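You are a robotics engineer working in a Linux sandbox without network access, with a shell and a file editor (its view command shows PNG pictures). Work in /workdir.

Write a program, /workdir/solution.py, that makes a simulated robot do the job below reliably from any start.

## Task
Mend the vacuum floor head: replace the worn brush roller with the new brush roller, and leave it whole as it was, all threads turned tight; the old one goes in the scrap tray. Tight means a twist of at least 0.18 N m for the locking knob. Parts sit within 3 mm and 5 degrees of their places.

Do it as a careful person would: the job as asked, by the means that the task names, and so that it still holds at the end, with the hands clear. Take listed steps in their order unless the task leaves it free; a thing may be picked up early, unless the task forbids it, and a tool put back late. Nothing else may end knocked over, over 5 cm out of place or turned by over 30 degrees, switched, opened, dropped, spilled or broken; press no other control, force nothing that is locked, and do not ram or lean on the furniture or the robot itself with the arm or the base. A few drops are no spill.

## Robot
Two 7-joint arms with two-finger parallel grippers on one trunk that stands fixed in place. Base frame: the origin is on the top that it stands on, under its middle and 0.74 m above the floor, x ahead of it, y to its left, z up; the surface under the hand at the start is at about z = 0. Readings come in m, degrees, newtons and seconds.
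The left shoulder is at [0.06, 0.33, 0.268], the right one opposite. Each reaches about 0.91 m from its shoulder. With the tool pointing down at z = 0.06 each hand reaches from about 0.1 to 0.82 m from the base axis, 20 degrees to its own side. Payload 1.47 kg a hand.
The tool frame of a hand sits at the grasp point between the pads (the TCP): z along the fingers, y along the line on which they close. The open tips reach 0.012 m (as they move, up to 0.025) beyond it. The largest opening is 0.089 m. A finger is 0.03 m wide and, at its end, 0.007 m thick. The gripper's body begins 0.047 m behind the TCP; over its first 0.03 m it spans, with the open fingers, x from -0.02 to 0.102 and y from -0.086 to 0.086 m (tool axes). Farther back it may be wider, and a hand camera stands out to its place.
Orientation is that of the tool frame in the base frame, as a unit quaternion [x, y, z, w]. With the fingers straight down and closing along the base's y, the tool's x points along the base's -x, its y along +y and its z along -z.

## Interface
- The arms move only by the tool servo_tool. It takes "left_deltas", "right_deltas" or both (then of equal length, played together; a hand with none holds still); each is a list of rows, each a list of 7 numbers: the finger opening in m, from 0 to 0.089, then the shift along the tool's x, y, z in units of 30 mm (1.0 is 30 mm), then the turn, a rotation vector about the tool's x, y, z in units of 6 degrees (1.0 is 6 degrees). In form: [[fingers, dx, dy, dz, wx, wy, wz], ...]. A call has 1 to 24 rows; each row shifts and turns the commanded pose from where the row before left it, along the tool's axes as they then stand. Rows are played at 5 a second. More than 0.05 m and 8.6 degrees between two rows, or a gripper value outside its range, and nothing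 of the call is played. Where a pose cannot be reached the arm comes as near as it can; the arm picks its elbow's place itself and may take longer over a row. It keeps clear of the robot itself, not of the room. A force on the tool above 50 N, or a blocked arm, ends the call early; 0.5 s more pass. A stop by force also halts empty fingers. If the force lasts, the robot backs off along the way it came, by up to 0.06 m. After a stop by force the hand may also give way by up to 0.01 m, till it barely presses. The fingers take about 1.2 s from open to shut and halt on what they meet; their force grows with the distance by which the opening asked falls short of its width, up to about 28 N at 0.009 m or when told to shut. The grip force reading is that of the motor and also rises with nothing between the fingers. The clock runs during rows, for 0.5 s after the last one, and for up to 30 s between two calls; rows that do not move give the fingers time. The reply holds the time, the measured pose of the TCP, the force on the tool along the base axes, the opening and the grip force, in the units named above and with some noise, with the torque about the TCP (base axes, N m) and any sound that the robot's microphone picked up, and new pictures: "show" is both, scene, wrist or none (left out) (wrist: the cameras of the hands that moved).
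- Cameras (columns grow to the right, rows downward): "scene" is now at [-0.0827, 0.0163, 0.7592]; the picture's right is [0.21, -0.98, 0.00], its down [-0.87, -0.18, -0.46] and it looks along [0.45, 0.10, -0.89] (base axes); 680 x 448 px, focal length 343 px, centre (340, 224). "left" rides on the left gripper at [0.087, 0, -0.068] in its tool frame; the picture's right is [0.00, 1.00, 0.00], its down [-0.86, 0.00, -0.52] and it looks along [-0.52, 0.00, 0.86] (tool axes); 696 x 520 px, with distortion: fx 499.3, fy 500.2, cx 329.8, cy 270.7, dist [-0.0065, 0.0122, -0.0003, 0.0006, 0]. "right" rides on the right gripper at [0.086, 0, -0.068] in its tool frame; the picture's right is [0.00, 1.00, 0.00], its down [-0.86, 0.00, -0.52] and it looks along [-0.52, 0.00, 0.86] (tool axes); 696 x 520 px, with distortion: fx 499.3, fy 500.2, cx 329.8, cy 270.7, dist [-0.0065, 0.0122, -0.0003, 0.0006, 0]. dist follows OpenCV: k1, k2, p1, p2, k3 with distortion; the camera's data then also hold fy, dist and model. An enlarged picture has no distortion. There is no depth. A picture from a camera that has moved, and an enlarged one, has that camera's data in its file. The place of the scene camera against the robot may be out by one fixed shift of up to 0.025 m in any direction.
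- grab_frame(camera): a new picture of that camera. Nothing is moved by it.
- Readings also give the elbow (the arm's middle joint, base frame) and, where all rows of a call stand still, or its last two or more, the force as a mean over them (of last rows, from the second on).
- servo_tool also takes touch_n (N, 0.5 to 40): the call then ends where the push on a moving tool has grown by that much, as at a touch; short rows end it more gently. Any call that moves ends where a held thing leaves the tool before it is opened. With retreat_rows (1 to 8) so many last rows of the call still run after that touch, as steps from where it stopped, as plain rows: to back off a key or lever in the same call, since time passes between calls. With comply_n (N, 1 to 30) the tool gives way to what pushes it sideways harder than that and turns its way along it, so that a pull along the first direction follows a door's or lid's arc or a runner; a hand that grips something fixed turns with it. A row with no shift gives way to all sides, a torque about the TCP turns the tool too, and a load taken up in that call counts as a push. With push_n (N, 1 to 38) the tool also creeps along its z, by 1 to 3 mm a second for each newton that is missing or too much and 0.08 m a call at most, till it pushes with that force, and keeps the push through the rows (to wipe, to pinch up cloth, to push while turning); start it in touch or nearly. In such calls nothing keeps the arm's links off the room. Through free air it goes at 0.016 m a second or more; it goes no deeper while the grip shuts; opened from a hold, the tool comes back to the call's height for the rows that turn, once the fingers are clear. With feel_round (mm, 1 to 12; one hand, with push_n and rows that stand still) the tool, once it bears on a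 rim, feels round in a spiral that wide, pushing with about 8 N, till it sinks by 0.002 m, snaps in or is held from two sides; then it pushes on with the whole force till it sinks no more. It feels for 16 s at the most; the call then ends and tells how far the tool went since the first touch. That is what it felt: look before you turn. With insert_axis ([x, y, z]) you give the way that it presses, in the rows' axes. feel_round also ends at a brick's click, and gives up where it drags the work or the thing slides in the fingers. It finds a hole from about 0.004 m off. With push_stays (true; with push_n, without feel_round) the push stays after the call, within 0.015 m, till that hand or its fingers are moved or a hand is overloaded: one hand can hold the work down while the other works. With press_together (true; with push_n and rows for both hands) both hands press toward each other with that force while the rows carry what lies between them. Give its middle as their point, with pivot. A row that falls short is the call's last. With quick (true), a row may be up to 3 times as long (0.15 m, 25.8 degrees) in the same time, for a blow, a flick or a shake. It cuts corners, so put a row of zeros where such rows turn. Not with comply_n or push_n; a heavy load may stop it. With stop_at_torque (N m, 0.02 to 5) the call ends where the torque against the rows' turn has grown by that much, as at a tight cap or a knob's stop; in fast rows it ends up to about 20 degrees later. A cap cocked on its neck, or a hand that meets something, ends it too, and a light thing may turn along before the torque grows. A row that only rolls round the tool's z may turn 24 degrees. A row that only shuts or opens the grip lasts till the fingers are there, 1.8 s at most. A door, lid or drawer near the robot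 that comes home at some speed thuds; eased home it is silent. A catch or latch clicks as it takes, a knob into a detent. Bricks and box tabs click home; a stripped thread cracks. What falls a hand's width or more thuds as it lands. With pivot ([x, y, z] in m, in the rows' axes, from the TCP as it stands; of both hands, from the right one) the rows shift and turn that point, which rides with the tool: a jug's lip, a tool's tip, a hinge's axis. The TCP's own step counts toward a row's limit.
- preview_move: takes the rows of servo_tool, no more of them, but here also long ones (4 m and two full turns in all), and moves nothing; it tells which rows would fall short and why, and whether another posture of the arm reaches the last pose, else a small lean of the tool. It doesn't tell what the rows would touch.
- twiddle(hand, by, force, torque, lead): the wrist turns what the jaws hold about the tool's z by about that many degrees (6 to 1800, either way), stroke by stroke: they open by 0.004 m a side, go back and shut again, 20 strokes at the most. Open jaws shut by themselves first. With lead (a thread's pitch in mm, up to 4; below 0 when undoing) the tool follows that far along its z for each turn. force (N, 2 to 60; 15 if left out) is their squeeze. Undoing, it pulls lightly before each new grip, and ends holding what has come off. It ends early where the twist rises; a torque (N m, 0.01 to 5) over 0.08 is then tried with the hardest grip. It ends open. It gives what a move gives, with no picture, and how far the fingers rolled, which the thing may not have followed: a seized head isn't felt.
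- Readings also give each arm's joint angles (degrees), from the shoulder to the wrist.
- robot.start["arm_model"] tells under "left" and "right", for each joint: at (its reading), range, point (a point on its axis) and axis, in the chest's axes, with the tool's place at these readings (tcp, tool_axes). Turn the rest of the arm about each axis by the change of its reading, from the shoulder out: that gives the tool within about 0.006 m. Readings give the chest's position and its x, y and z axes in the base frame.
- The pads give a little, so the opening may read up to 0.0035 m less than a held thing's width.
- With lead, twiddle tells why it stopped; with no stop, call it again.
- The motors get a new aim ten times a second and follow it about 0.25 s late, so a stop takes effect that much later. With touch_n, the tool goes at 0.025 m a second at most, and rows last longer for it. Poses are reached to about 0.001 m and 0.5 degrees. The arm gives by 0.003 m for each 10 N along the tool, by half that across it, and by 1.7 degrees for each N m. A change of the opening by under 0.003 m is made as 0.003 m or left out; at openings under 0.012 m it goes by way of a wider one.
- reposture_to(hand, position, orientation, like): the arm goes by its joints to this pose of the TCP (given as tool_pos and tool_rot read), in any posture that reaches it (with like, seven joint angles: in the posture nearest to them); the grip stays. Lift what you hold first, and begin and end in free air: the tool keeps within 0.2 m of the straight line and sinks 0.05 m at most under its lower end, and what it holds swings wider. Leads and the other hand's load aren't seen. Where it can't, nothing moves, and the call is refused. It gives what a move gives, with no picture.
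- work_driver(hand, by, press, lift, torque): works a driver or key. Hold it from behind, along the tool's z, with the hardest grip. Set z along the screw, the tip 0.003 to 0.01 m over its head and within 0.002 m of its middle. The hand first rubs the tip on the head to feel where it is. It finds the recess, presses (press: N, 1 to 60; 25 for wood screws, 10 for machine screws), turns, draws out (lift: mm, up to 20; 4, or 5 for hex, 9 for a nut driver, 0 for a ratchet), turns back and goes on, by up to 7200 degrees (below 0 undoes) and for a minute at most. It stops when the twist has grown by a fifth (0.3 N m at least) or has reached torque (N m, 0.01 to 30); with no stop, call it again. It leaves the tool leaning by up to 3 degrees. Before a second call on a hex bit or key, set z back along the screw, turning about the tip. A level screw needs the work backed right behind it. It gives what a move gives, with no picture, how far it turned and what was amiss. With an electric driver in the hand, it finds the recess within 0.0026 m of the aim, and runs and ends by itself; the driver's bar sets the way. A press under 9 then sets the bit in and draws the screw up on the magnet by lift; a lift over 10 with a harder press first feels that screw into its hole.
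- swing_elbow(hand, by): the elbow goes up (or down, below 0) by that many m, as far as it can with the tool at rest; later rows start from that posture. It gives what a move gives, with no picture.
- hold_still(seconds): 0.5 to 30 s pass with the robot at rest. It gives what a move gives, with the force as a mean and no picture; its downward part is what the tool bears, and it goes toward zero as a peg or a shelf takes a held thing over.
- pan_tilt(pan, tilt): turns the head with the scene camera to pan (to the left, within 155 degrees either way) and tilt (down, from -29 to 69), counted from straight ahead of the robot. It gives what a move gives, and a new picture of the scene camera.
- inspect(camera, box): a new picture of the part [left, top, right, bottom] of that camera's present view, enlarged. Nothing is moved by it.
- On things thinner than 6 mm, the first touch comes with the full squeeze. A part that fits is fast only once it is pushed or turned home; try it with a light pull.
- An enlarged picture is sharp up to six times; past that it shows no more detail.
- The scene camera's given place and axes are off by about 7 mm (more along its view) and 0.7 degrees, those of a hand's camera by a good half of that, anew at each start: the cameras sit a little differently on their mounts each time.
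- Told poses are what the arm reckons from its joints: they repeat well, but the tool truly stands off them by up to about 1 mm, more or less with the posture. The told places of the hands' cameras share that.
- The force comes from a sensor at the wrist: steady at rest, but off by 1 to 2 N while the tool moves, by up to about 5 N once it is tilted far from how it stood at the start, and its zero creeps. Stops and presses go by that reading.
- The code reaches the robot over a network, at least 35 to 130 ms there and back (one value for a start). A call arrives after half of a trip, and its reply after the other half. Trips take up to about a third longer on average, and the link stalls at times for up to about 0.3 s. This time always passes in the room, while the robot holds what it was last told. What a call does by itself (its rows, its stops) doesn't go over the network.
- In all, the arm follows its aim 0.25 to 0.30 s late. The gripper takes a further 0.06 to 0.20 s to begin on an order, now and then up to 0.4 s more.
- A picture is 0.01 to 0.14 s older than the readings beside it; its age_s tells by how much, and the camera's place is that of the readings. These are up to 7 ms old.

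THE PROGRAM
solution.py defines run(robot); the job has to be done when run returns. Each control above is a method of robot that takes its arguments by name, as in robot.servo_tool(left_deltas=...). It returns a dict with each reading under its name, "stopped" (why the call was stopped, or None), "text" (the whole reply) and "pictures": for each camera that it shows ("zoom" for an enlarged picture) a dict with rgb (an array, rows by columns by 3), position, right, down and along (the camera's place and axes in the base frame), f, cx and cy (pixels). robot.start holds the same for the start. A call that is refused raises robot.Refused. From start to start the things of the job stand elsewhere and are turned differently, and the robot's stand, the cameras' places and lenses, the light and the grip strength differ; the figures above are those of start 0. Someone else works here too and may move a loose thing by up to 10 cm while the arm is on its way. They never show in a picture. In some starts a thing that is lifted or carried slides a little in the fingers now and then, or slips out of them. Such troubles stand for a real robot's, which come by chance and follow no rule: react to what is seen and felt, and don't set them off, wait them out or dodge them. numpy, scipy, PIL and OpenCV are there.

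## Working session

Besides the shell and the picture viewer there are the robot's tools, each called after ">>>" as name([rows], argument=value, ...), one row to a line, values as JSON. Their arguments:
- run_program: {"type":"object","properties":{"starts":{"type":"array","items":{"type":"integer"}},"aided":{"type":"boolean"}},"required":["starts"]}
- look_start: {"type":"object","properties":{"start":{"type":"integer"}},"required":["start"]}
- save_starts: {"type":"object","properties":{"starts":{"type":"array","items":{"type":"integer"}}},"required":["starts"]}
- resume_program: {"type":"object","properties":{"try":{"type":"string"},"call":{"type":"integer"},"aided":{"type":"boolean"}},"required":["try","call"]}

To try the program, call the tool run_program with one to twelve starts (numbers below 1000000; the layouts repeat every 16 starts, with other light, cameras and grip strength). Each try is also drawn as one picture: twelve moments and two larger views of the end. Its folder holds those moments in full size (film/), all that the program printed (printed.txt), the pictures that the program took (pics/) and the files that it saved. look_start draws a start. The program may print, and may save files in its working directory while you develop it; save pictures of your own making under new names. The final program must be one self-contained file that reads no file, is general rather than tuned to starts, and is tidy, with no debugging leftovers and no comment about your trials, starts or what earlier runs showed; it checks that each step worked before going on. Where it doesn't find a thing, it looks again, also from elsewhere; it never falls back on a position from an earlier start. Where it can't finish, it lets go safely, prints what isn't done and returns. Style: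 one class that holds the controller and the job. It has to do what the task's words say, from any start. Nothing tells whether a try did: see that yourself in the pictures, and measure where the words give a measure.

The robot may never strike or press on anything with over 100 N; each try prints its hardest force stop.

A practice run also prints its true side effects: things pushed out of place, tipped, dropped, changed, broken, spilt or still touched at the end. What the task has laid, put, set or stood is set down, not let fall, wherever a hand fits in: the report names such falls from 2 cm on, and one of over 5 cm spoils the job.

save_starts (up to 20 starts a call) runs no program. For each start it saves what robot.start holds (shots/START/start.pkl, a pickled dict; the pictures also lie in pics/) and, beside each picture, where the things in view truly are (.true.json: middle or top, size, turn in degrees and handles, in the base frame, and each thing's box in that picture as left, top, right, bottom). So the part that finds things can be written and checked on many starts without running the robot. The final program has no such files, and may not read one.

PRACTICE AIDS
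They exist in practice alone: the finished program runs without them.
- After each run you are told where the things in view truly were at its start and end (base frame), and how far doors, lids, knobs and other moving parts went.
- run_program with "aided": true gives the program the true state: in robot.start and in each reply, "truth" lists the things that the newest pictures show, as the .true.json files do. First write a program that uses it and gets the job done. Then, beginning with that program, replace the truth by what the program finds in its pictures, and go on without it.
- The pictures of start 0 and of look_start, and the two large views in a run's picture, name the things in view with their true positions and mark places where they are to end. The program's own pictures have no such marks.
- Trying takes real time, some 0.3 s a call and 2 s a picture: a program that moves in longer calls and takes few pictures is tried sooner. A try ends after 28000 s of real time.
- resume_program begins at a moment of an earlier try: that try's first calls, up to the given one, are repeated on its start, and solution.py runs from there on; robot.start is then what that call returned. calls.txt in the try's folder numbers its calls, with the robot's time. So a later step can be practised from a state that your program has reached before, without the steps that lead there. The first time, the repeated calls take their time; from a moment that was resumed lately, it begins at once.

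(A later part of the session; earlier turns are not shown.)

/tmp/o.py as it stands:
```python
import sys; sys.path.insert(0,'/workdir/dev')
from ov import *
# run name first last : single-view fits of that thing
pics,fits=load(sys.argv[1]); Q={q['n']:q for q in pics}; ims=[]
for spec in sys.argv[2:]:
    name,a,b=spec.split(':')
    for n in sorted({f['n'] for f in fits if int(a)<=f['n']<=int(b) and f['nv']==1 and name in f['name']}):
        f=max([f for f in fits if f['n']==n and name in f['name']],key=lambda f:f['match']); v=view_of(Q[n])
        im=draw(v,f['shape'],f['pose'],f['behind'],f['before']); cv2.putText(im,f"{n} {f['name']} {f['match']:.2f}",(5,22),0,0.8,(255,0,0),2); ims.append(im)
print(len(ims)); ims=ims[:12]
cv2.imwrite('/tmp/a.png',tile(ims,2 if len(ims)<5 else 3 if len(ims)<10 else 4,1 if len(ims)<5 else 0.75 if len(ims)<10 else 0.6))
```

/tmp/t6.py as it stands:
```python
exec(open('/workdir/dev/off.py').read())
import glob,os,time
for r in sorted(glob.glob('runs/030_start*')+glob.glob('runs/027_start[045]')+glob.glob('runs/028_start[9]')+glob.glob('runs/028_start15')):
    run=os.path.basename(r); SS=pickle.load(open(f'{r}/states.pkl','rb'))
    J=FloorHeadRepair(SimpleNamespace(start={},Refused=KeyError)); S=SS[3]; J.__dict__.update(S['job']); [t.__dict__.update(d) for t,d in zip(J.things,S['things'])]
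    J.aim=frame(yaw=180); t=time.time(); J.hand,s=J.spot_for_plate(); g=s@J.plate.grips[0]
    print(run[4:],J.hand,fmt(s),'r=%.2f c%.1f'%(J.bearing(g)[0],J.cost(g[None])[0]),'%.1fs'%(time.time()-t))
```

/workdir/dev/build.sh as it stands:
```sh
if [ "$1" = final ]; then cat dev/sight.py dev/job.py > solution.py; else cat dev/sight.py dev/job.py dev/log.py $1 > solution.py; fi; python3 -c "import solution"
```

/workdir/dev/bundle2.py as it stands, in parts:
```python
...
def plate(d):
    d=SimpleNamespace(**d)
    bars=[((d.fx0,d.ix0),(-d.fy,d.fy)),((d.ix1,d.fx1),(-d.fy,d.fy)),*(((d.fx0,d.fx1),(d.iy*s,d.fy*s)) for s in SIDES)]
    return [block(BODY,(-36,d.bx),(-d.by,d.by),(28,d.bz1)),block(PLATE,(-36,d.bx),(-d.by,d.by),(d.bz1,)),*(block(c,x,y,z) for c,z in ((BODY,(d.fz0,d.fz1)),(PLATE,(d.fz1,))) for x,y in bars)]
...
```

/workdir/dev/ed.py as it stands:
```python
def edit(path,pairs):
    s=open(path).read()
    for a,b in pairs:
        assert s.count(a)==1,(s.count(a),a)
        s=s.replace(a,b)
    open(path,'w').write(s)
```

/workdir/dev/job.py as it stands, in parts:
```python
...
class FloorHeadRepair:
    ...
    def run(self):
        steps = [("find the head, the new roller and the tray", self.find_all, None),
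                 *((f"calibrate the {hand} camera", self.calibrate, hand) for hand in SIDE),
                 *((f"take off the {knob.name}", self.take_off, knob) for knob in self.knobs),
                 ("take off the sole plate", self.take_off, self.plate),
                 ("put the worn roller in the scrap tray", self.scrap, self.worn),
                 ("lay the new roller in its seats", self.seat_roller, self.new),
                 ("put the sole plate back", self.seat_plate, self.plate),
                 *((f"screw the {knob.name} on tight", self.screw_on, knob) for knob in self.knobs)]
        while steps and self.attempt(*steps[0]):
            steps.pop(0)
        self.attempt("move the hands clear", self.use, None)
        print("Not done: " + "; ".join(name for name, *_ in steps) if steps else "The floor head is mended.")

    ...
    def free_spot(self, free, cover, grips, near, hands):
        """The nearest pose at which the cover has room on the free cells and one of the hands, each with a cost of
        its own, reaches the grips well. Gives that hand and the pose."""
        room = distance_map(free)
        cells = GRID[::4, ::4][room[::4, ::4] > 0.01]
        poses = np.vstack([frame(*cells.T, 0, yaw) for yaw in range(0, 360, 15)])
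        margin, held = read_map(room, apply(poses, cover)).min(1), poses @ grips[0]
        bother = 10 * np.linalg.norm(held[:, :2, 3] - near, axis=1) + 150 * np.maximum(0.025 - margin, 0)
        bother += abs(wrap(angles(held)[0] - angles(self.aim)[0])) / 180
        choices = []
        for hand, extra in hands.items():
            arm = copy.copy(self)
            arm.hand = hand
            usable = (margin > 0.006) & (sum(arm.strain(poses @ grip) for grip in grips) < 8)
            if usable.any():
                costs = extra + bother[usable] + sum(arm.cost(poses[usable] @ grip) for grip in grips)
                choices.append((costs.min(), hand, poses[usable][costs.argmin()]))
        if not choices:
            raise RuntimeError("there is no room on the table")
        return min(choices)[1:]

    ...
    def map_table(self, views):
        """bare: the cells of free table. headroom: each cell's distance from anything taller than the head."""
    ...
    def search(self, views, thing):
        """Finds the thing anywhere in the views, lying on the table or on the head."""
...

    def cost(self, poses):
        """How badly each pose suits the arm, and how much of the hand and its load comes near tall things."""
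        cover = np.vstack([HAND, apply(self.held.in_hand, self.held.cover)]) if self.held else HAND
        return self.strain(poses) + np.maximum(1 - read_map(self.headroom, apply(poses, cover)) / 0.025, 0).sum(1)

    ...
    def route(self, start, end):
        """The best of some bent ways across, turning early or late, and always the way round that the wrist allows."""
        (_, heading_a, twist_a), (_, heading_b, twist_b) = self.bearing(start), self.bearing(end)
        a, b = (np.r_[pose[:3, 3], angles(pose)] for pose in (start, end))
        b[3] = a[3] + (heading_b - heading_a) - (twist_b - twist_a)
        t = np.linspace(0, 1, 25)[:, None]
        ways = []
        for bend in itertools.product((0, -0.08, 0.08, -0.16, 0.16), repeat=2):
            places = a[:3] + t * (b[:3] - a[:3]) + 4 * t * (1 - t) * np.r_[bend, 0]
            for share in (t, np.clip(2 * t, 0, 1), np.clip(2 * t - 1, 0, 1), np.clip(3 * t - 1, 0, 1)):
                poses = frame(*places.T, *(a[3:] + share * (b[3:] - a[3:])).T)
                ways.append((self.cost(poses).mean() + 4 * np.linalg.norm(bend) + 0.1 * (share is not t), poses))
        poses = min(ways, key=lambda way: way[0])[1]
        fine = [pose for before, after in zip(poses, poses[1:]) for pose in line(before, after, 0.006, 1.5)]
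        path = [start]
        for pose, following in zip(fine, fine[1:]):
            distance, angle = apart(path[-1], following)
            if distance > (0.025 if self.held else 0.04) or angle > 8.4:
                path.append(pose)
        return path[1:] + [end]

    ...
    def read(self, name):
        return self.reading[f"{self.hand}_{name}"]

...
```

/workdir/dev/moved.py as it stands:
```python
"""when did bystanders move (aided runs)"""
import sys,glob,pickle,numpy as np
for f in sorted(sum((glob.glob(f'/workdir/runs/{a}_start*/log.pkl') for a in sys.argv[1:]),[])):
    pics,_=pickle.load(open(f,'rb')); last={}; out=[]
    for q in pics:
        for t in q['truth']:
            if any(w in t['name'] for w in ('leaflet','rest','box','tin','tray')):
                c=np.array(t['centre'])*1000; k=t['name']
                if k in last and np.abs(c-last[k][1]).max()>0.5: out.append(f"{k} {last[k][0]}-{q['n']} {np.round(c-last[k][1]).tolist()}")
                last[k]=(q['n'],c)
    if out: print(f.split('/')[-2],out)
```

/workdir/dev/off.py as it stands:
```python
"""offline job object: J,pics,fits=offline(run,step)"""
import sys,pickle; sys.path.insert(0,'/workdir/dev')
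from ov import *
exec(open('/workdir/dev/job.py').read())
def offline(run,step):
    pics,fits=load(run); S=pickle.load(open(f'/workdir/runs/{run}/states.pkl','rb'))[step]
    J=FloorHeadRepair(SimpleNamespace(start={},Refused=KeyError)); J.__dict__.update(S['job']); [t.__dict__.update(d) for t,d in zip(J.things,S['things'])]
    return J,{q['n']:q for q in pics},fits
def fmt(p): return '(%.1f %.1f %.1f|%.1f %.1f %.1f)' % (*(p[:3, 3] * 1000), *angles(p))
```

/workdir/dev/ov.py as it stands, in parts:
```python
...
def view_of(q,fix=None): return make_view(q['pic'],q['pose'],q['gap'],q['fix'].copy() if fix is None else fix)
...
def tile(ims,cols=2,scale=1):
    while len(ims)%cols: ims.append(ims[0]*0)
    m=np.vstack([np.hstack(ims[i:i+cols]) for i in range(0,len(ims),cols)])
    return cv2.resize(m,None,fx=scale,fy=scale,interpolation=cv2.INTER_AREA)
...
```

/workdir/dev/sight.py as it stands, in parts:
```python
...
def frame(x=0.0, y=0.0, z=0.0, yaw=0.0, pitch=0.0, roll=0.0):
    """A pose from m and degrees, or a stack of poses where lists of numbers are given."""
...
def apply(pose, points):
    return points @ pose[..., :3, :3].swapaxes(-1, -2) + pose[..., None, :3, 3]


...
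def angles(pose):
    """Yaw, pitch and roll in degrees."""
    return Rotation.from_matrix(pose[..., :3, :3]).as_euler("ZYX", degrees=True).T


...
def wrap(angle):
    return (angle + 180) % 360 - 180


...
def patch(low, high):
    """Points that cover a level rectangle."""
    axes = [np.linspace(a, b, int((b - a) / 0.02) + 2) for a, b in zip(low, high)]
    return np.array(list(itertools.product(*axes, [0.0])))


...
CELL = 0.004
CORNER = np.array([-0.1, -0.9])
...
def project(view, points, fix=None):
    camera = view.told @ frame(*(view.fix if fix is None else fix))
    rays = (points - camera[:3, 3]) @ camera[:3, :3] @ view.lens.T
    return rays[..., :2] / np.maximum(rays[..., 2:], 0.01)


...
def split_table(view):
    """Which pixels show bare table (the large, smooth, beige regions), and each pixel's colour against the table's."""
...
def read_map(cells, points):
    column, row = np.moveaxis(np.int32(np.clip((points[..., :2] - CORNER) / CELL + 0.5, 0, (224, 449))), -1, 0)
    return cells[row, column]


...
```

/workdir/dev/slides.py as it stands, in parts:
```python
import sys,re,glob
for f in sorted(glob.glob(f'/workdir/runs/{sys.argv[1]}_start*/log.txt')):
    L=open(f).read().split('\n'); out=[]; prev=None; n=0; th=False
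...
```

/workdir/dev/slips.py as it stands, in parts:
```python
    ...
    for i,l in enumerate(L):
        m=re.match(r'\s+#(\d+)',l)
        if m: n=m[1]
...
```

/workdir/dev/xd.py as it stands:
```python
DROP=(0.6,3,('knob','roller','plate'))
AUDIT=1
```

```bash
cd /workdir && python3 dev/sum.py 030_start30 203 210 | grep -v "^fit" | cut -c1-150; python3 dev/sum.py 030_start28 | sed -n '12,18p' | cut -c1-200;  python3 dev/sum.py 030_start28 322 332 | grep -v "^fit" | cut -c1-150; python3 /tmp/o.py 030_start30 plate:209:209 plate:203:204
```

```text
#203 r n10 {touch_n: 3} (255 58.2 60.0|156.3 0 0.1) e0.4/0.1 F[0.2 0.3 -0.3] Mz0.01 g0.0324 J3,7 8.3,88.8
short 0.0
#204 r n2 L (255 58.2 60.1|156.3 0 0.1) e0.4/0.1 F[0.3 0.3 -0.2] Mz01 g0.0324 J3,7 8.3,88.8
#205 r n1 (254.9 58.3 60.1|156.5 0 0.1) e0.4/0.2 F[0.1 0.6 -0.2] Mz0.01 g0.0119 J3,7 8.3,88.7
in_hand (-12 0 -60.1|-180 0 0.1)
> lift plate
#206 r n5 {touch_n: 4.5} (254.5 57.8 85.0|156.3 0 0.1) e0.3/0.1 F[0.1 0.3 -1.3] Mz01 g0.0119 J3,7 8.7,88.1
#207 r n1 (254.8 58.1 99.8|156.3 0 0.1) e0.3/0.1 F[0.0 0.6 -1.0] Mz01 g0.0119 J3,7 8.8,87.8
> park plate
#208 r n20 (431.9 -168.2 99.8|74.8 -0.2 -0.1) e0.7/0.4 F[0.0 0.3 -1.0] Mz01 g0.0119 J3,7 -9.1,128.6
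#209 r n2 L (431.5 -168.4 99.8|74.9 -0.2 -0.1) e0.3/0.3 F[0.1 0.1 -1.0] Mz01 g0.0119 J3,7 -9.2,128.5
> track_held
in_hand (-12 0 -60.1|-180 0 0.1)
> lower
#210 r n2 (431.1 -168.5 72.5|74.9 0 0) e0.4/0.2 F[0.2 0.4 -1.0] Mz0 g0.0119 J3,7 -8.9,127.8
   #283 !! lay the new roller in its seats: the new R isnt where it was
      seek@285 ne.99 ne.10 ne.10 ne.99 ne.15 ne.09 ne.08 ne.99 ne.99 ne.11 ne.15 ne.14 ne.99 ne.10 ne.11 ne.99 ne.00 ne.00 ne.00 ne.00 ne.00 ne.00 ne.00 ne.00 pick@289 ne.98 ne.00 s0.3 ne.97 hover@301
#312 t596.6 put the plate back: pick@314 pl.74 pl.77 s-0.1 pl.81 
   #325 !! put the plate back: the plate slipped out of the fingers
      seek@327 pl.89 pl.04 pl.89 pl.04 pl.89 pl.89 pl.04 pl.89 pl.02 pl.04 pl.26 pl.32 pick@335 pl.74 pl.76 s-0.4 pl.81 hover@346 pl.46 pl.45 he.73 s-0.5 confi@353 he.87 pl.90
#355 t682.7 screw the 1K on tight: pick@355 1K.97 1K.95 s0.6 1K.91 1K.99 s-0.1 s0.0 s0.8 s0.2 s0.9 seek@392 1K.98 1K.98 1K.98 1K.98 1K.00 1K.00 1K.37[1 -1 10] 1K.36[-1 -0 3] 1K.31 1K.44[-1 -1 3] 1K.42
   #419 !! screw the 1K on tight: it doesnt take the thread
#322 r n2 L (272.4 -99.6 32.1|179.8 -0.1 -0.1) e0.4/0.3 F[-0.1 0.2 1.1] Mz01 g0.0323 J3,7 19.0,44.8
#323 r n1 (272.4 -99.6 32.0|179.8 -0.1 -0.1) e0.4/0.3 F[0.0 0.1 0.8] Mz01 g0.0122 J3,7 19.0,44.8
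in_hand (-11.5 0 -60.1|-180 -0.1 -0.1)
> lift plate
#324 r n5 {touch_n: 4.5} (272.6 -100.1 56.7|179.8 0 -0.1) e0.7/0.2 F[-0.1 0.0 0.0] Mz02 g0.0122 J3,7 18.5,42.6
#325 r n2 (272.5 -100.1 100.0|179.9 0 -0.1) e0.6/0.1 F[-0.1 0.1 0.9] Mz01 g0 J3,7 17.3,40.9 STOP2 the held thing left the tool; the commanded pose is 
!! put the plate back: the plate slipped out of the fingers
> let_go
#326 r n1 (272.5 -100.2 99.9|179.9 0 -0.1) e0.1/0 F[-0.1 0.1 0.8] Mz01 g0.0099 J3,7 17.4,40.9
#327 r n4 (272.6 -100.4 170.4|179.8 0 -0.1) e0.5/0.1 F[-0.1 0.1 0.8] Mz01 g0.0099 J3,7 15.5,40
> seek plate
#328 r n15 (390 -470.1 420.4|-179.9 20 0) e0.4/0.1 F[0.3 -0.3 1.0] Mz02 g0.089 J3,7 -27.7,-6.1
#329 r repos n0 (390.3 -469.5 419.5|-179.8 20 0.3) e0.0/0 F[0.3 -0.5 0.9] Mz0 g0.089 J3,7 0.0,-29.9
#330 l n18 (350 -127.5 276.3|157.5 -0.1 0) e0.4/0.1 F[-0.4 -0.1 0.6] Mz0.01 g0.089 J3,7 66.3,50.8
#331 l n2 L (349.1 -127.4 276.2|157.5 -0.1 0) e0.9/0.1 F[-0.3 -0.3 0.3] Mz0.01 g0.089 J3,7 66.2,50.9
#332 l n11 (277.5 -125 285.1|77.5 10.1 0.2) e1.1/0.3 F[-0.1 0.1 0.3] Mz0.02 g0.089 J3,7 99.3,-16.8
1
```

>>> resume_program(try="030_start27", call=268, aided=true)

```text
start 27: the program ran to its end; ended at 569 s after 55 calls; force stops 0; side effects: none; picture: runs/031_start27/film.png
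truly, at the start (base frame, m): vacuum floor head middle [0.309, 0.067, 0.024], turned -128.0 degrees; new brush roller middle [0.296, 0.47, 0.018], turned 5.0 degrees; sole plate middle [0.283, 0.087, 0.037], turned -128.0 degrees; locking knob middle [0.35, 0.098, 0.039], turned -128.0 degrees; locking knob middle [0.288, 0.02, 0.039], turned -128.0 degrees; worn brush roller middle [0.26, 0.106, 0.026], turned -128.0 degrees; scrap tray top [0.4, -0.26, 0.004], turned -90.0 degrees; leaflet middle [0.577, 0.02, 0.133], turned -90.0 degrees; brush rest middle [0.39, 0.335, 0.013], turned -90.0 degrees; scrap tray middle [0.4, -0.26, 0.015], turned -90.0 degrees; motor filters box middle [0.43, 0.64, 0.07], turned -78.0 degrees
truly, at the end (base frame, m): vacuum floor head middle [0.307, 0.065, 0.024], turned -126.0 degrees; new brush roller middle [0.257, 0.102, 0.026], turned 54.0 degrees; sole plate middle [0.28, 0.084, 0.037], turned -126.0 degrees; locking knob middle [0.383, -0.099, 0.007], turned 85.0 degrees; locking knob middle [0.253, -0.132, 0.007], turned -70.0 degrees; worn brush roller middle [0.398, -0.256, 0.022], turned 180.0 degrees; scrap tray top [0.4, -0.26, 0.004], turned -90.0 degrees; leaflet middle [0.577, 0.02, 0.133], turned -90.0 degrees; brush rest middle [0.39, 0.335, 0.013], turned -90.0 degrees; motor filters box middle [0.43, 0.64, 0.07], turned -78.0 degrees; scrap tray middle [0.4, -0.26, 0.015], turned -90.0 degrees
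While trying to put the sole plate back: the hand doesn't get there
```

```bash
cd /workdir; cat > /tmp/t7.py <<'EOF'
exec(open('/workdir/dev/off.py').read())
J,Q,fits=offline('030_start30',5); J.hand='right'; J.held=J.plate; J.plate.in_hand=frame(-.012,0,-.06,180)
a,b=frame(.2548,.0581,.1,156.3),frame(.4319,-.1682,.1,74.8)
P=np.array(J.route(a,b)); cov=apply(J.plate.in_hand,J.plate.cover)
print(np.round(read_map(J.headroom,apply(P,cov)).min(1)*1000), np.round(J.cost(P),1))
im=np.uint8(np.dstack([J.bare*200,np.minimum(J.headroom/0.025,1)*120,J.bare*0])); im=cv2.resize(im,None,fx=3,fy=3,interpolation=0)
for p in P[::2]: cv2.polylines(im,[cv2.convexHull(np.int32(3*(apply(p,cov)[:,:2]-CORNER)/CELL))],True,(0,0,255))
im=im[::-1,::-1].transpose(1,0,2)[50:570,300:996]
cv2.imwrite('/tmp/a.png',np.hstack([im,Q[sorted(Q)[1]]['pic']['rgb'][...,::-1]]))
print([t for t in Q[209]['truth']+Q[204]['truth'] if 'leaflet' in t['name']][:1])
EOF
python3 /tmp/t7.py | cut -c1-400
```

```text
[ 9. 22. 38. 48. 56. 64. 63. 60. 66. 78. 78. 70. 60. 58. 48. 34. 23. 30.
 36. 28.] [1.  0.1 0.  0.  0.  0.  0.  0.  0.  0.  0.  0.  0.  0.  0.  0.  0.1 0.2
 1.  1.6]
[{'name': 'leaflet', 'centre': [0.52, 0.177, 0.133], 'size': [0.42, 0.193, 0.265], 'yaw': -90.0, 'tilt': 0, 'foot_top_z': [0.0, 0.265]}]
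```

View /tmp/a.png

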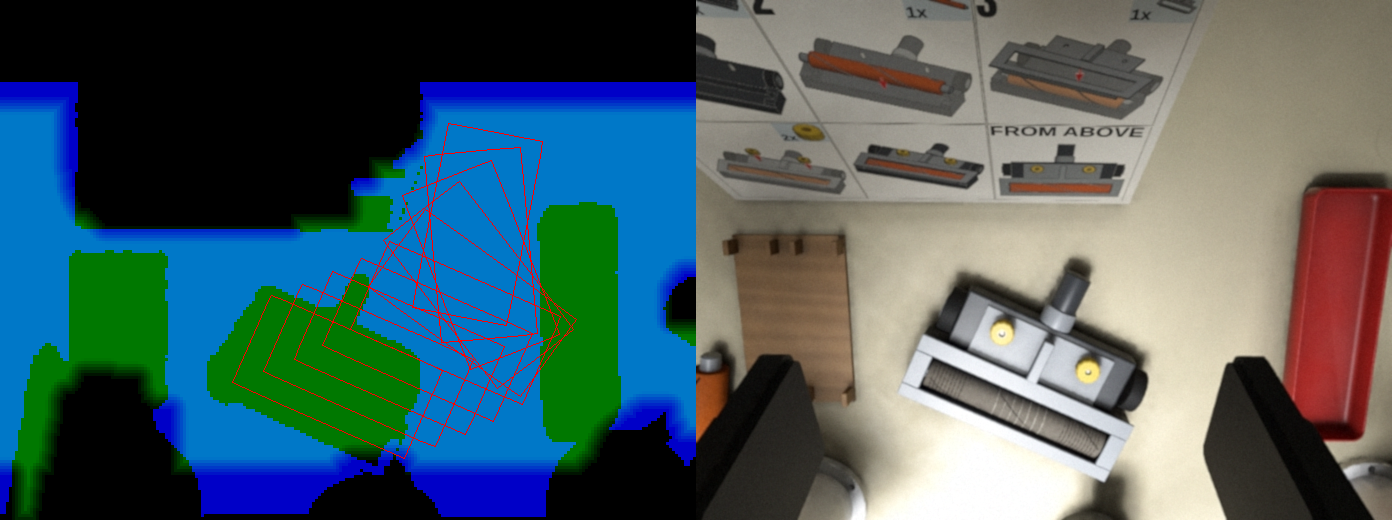

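```bash
cd /workdir && cat > /tmp/ed5.py <<'EOF'
import sys; sys.path.insert(0,'/workdir/dev')
from ed import edit
edit('/workdir/dev/job.py',[
("    def cost(self, poses):\n","    def cost(self, poses, clearance=0.025):\n"),
("apply(poses, cover)) / 0.025, 0).sum(1)","apply(poses, cover)) / clearance, 0).sum(1)"),
("self.cost(poses).mean() + 4 *","self.cost(poses, 0.05).mean() + 4 *"),
])
EOF
python3 /tmp/ed5.py; python3 /tmp/t7.py | cut -c1-400 | head -3
```

```text
[ 9. 22. 38. 48. 56. 64. 63. 60. 66. 78. 78. 70. 60. 58. 48. 34. 23. 30.
 36. 28.] [1.  0.1 0.  0.  0.  0.  0.  0.  0.  0.  0.  0.  0.  0.  0.  0.  0.1 0.2
 1.  1.6]
```

```bash
cd /workdir && cat > /tmp/ed6.py <<'EOF'
import sys; sys.path.insert(0,'/workdir/dev')
from ed import edit
edit('/workdir/dev/job.py',[
("""        margin, held = read_map(room, apply(poses, cover)).min(1), poses @ grips[0]
        bother = 10 * np.linalg.norm(held[:, :2, 3] - near, axis=1) + 150 * np.maximum(0.025 - margin, 0)
        bother += abs(wrap(angles(held)[0] - angles(self.aim)[0])) / 180
""","""        margin, headroom = (read_map(distances, apply(poses, cover)).min(1) for distances in (room, self.headroom))
        held = poses @ grips[0]
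        bother = 10 * np.linalg.norm(held[:, :2, 3] - near, axis=1) + abs(wrap(angles(held)[0] - angles(self.aim)[0])) / 180
        bother += 150 * np.maximum(0.025 - margin, 0) + 80 * np.maximum(0.06 - headroom, 0)
"""),
])
EOF
python3 /tmp/ed6.py; python3 /tmp/t6.py
```

```text
start0 left (284.0 492.0 0.0|-60.0 0.0 0.0) r=0.28 c0.0 0.9s
start4 left (348.0 -84.0 0.0|90.0 0.0 0.0) r=0.51 c0.0 0.5s
start5 right (332.0 -68.0 0.0|180.0 0.0 0.0) r=0.39 c0.0 0.5s
start15 right (364.0 -180.0 0.0|-90.0 0.0 0.0) r=0.34 c0.0 0.5s
start9 right (348.0 -68.0 0.0|105.0 0.0 0.0) r=0.38 c0.1 0.6s
start17 left (412.0 -84.0 0.0|90.0 0.0 0.0) r=0.55 c0.0 0.6s
start18 right (316.0 -84.0 0.0|105.0 0.0 0.0) r=0.35 c0.2 0.5s
start19 right (444.0 -180.0 0.0|-105.0 0.0 0.0) r=0.42 c0.0 0.6s
start21 right (332.0 -68.0 0.0|180.0 0.0 0.0) r=0.39 c0.0 0.6s
start22 right (284.0 -52.0 0.0|120.0 0.0 0.0) r=0.35 c0.0 0.5s
start23 right (444.0 -388.0 0.0|150.0 0.0 0.0) r=0.40 c0.2 0.5s
start24 right (444.0 76.0 0.0|180.0 0.0 0.0) r=0.57 c0.0 0.6s
start26 right (252.0 -196.0 0.0|-90.0 0.0 0.0) r=0.24 c0.1 0.5s
start27 left (236.0 524.0 0.0|-90.0 0.0 0.0) r=0.27 c2.2 0.5s
start28 right (236.0 -100.0 0.0|180.0 0.0 0.0) r=0.30 c0.0 0.5s
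start29 left (220.0 524.0 0.0|150.0 0.0 0.0) r=0.25 c0.0 0.8s
start30 right (428.0 -180.0 0.0|-105.0 0.0 0.0) r=0.40 c0.0 0.5s
```

```bash
cd /workdir && cat > /tmp/t8.py <<'EOF'
exec(open('/workdir/dev/off.py').read())
J,Q,fits=offline('030_start30',5); ims=[]
for k in sorted(Q)[:6]:
    v=view_of(Q[k]); table,contrast=split_table(v)
    flat = cv2.morphologyEx(table | (contrast[..., 1] > 0.25), cv2.MORPH_OPEN, np.ones((9, 9)))
    im=np.uint8(v.rgb[...,::-1]).copy(); im[...,0][flat>0]=255; im[...,1][(flat>0)&(table==0)]=255
    for p in project(v,np.array([[.4235,-.033,0],[.473,-.033,.07],[.49,0,.07]])): cv2.circle(im,tuple(np.int32(p)),4,(0,0,255),-1)
    ims.append(im)
cv2.imwrite('/tmp/a.png',tile(ims,3,0.66))
EOF
python3 /tmp/t8.py
```

```text
(no output)
```

View /tmp/a.png

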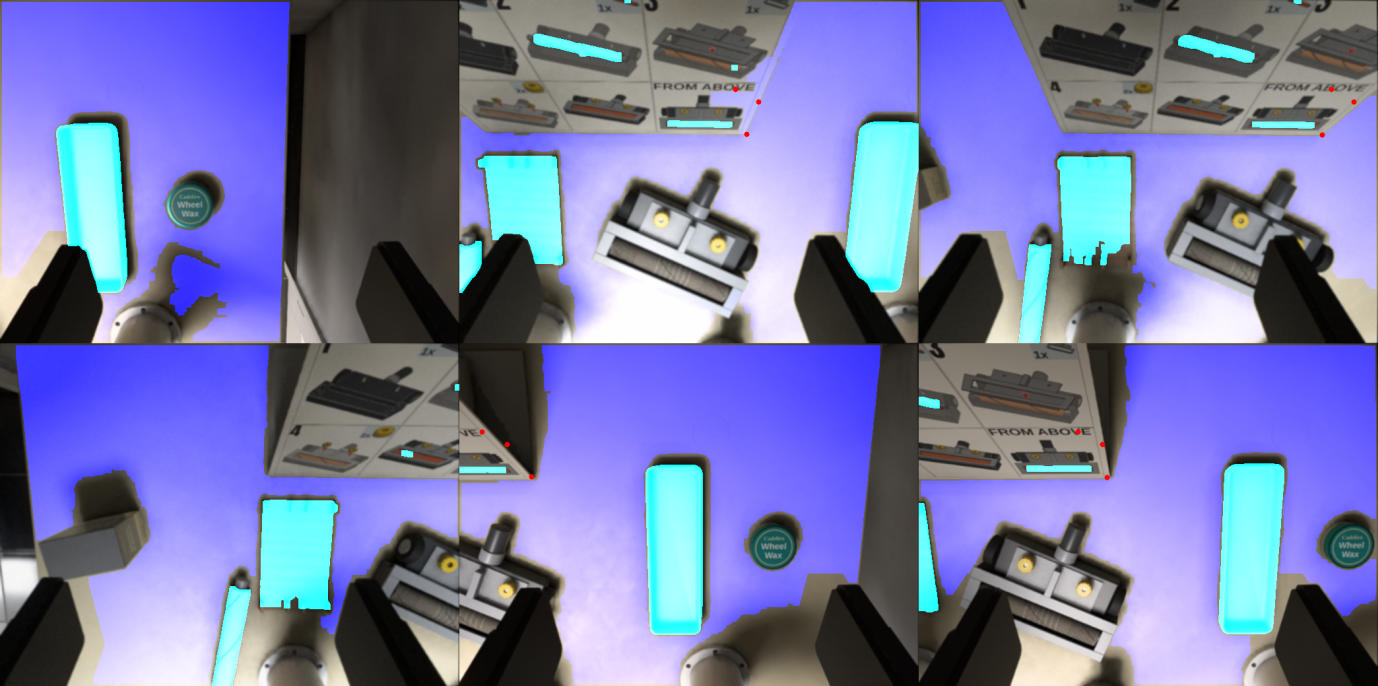

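```bash
cd /workdir && cat > /tmp/ed7.py <<'EOF'
import sys; sys.path.insert(0,'/workdir/dev')
from ed import edit
edit('/workdir/dev/job.py',[
("""            flat = cv2.morphologyEx(table | (contrast[..., 1] > 0.25), cv2.MORPH_OPEN, np.ones((9, 9)))
            for cells, image, height in ((self.bare, table, 0.0), (low, flat, 0.07)):
""","""            wood = cv2.morphologyEx(np.uint8(contrast[..., 1] > 0.25), cv2.MORPH_OPEN, np.ones((27, 27)))
            for cells, image, height in ((self.bare, table, 0.0), (low, table | wood, 0.07)):
"""),
])
EOF
python3 /tmp/ed7.py; cat > /tmp/t9.py <<'EOF'
exec(open('/workdir/dev/off.py').read())
import glob,os
ims=[]
for r in sorted(glob.glob('runs/030_start*')+glob.glob('runs/027_start[04]')+glob.glob('runs/028_start15')):
    run=os.path.basename(r); J,Q,fits=offline(run,1); J.map_table([view_of(Q[k]) for k in sorted(Q)[:6]])
    im=np.uint8(np.dstack([J.bare*200,np.minimum(J.headroom/0.025,1)*120,J.bare*0]))
    T={t['name']:t for k in sorted(Q)[:6] for t in Q[k]['truth']}
    for n in ('leaflet','motor filters box'):
        if n in T:
            t=T[n]; s=np.array(t['size'])[:2]/2; cv2.polylines(im,[cv2.convexHull(np.int32((apply(frame(*t['centre'],t['yaw']),patch(-s,s))[:,:2]-CORNER)/CELL+.5))],True,(0,0,255))
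    im=im[::-1,::-1].transpose(1,0,2).copy(); cv2.putText(im,run,(5,15),0,0.5,(255,255,255),1); ims.append(im)
cv2.imwrite('/tmp/a.png',tile(ims[:15],3))
EOF
python3 /tmp/t9.py
```

```text
(no output)
```

View /tmp/a.png

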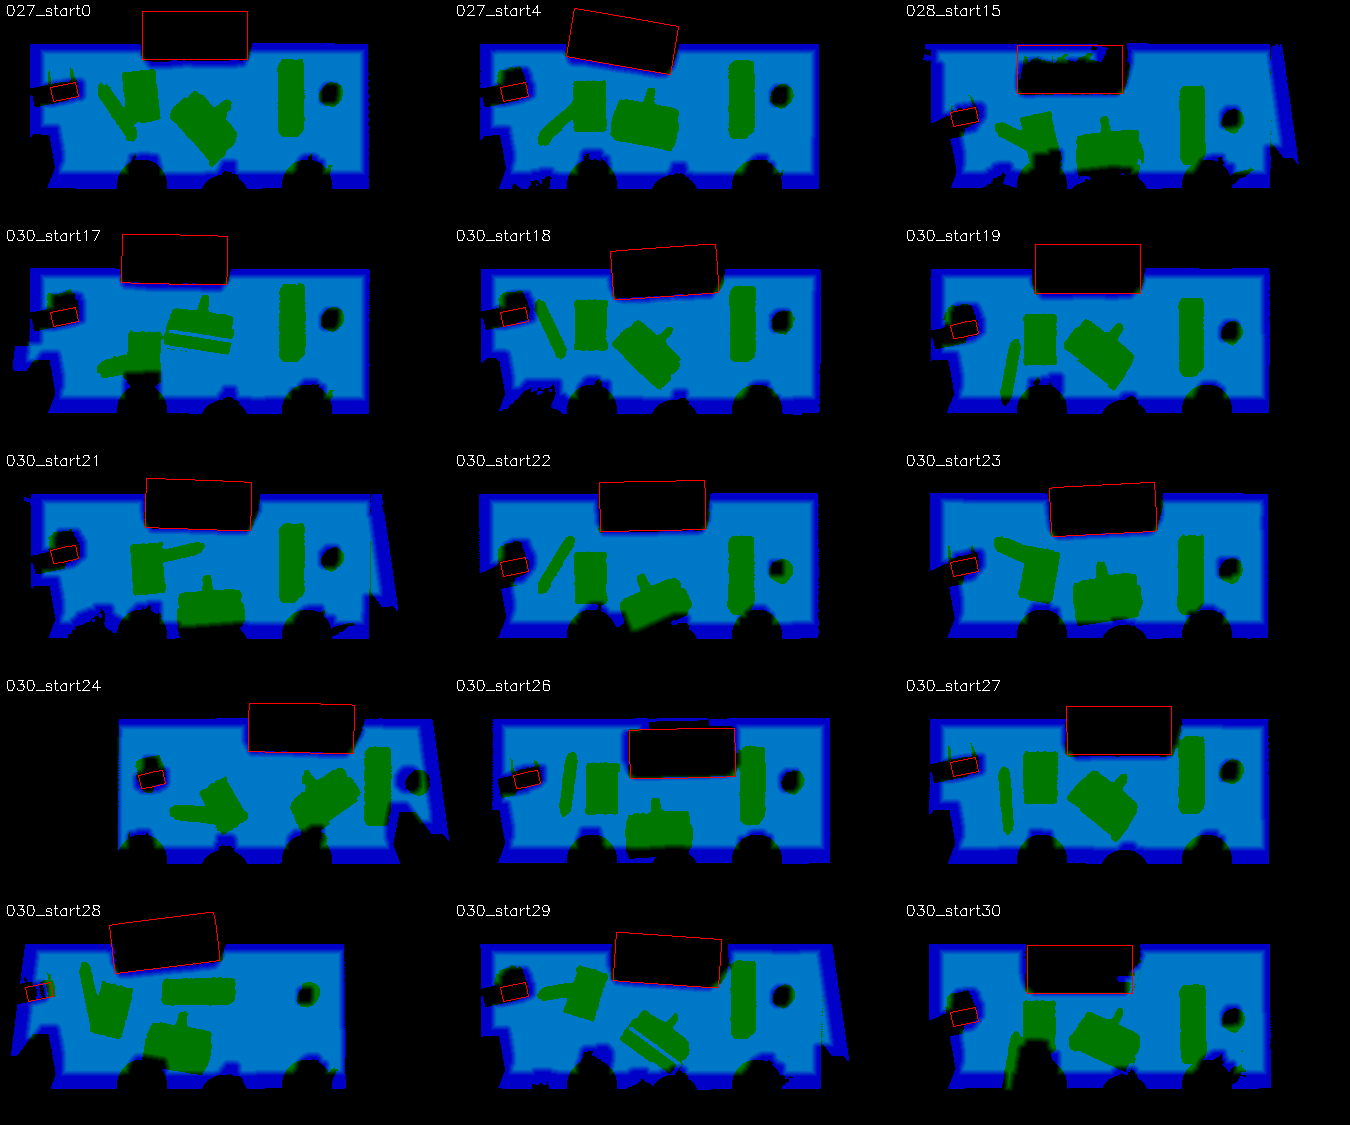

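```bash
cd /workdir && cp dev/job.py dev/job_032.bak; sh dev/build.sh dev/xd.py; cat > dev/res.py <<'EOF'
"""python3 dev/res.py RUN: troubles and audits of a batch"""
import sys,glob,re
for f in sorted(glob.glob(f'/workdir/runs/{sys.argv[1]}_start*/log.txt'),key=lambda f:int(re.search(r'start(\d+)',f)[1])):
    n=0; out=[]; A=[]
    for l in open(f):
        m=re.match(r'\s+#(\d+)',l)
        if m: n=int(m[1])
        if l.startswith(('While','Not done','DROP','Trace')):
            s=l.strip().split(': ',1)[-1] if l.startswith('While trying') else l.strip()
            for a,b in (('locking knob','K'),('brush roller','R'),('sole plate','plate'),('floor head','head'),('first ','1'),('second ','2'),('the ',''),(' out of fingers','')): s=s.replace(a,b)
            out.append(f'{n}:{s[:48]}')
        if 'AUDIT' in l: A.append(max(eval(l.split('AUDIT')[1])))
    print(re.search(r'start(\d+)',f)[1],f'n{n}',A,' | '.join(out))
EOF
```

```text
(no output)
```

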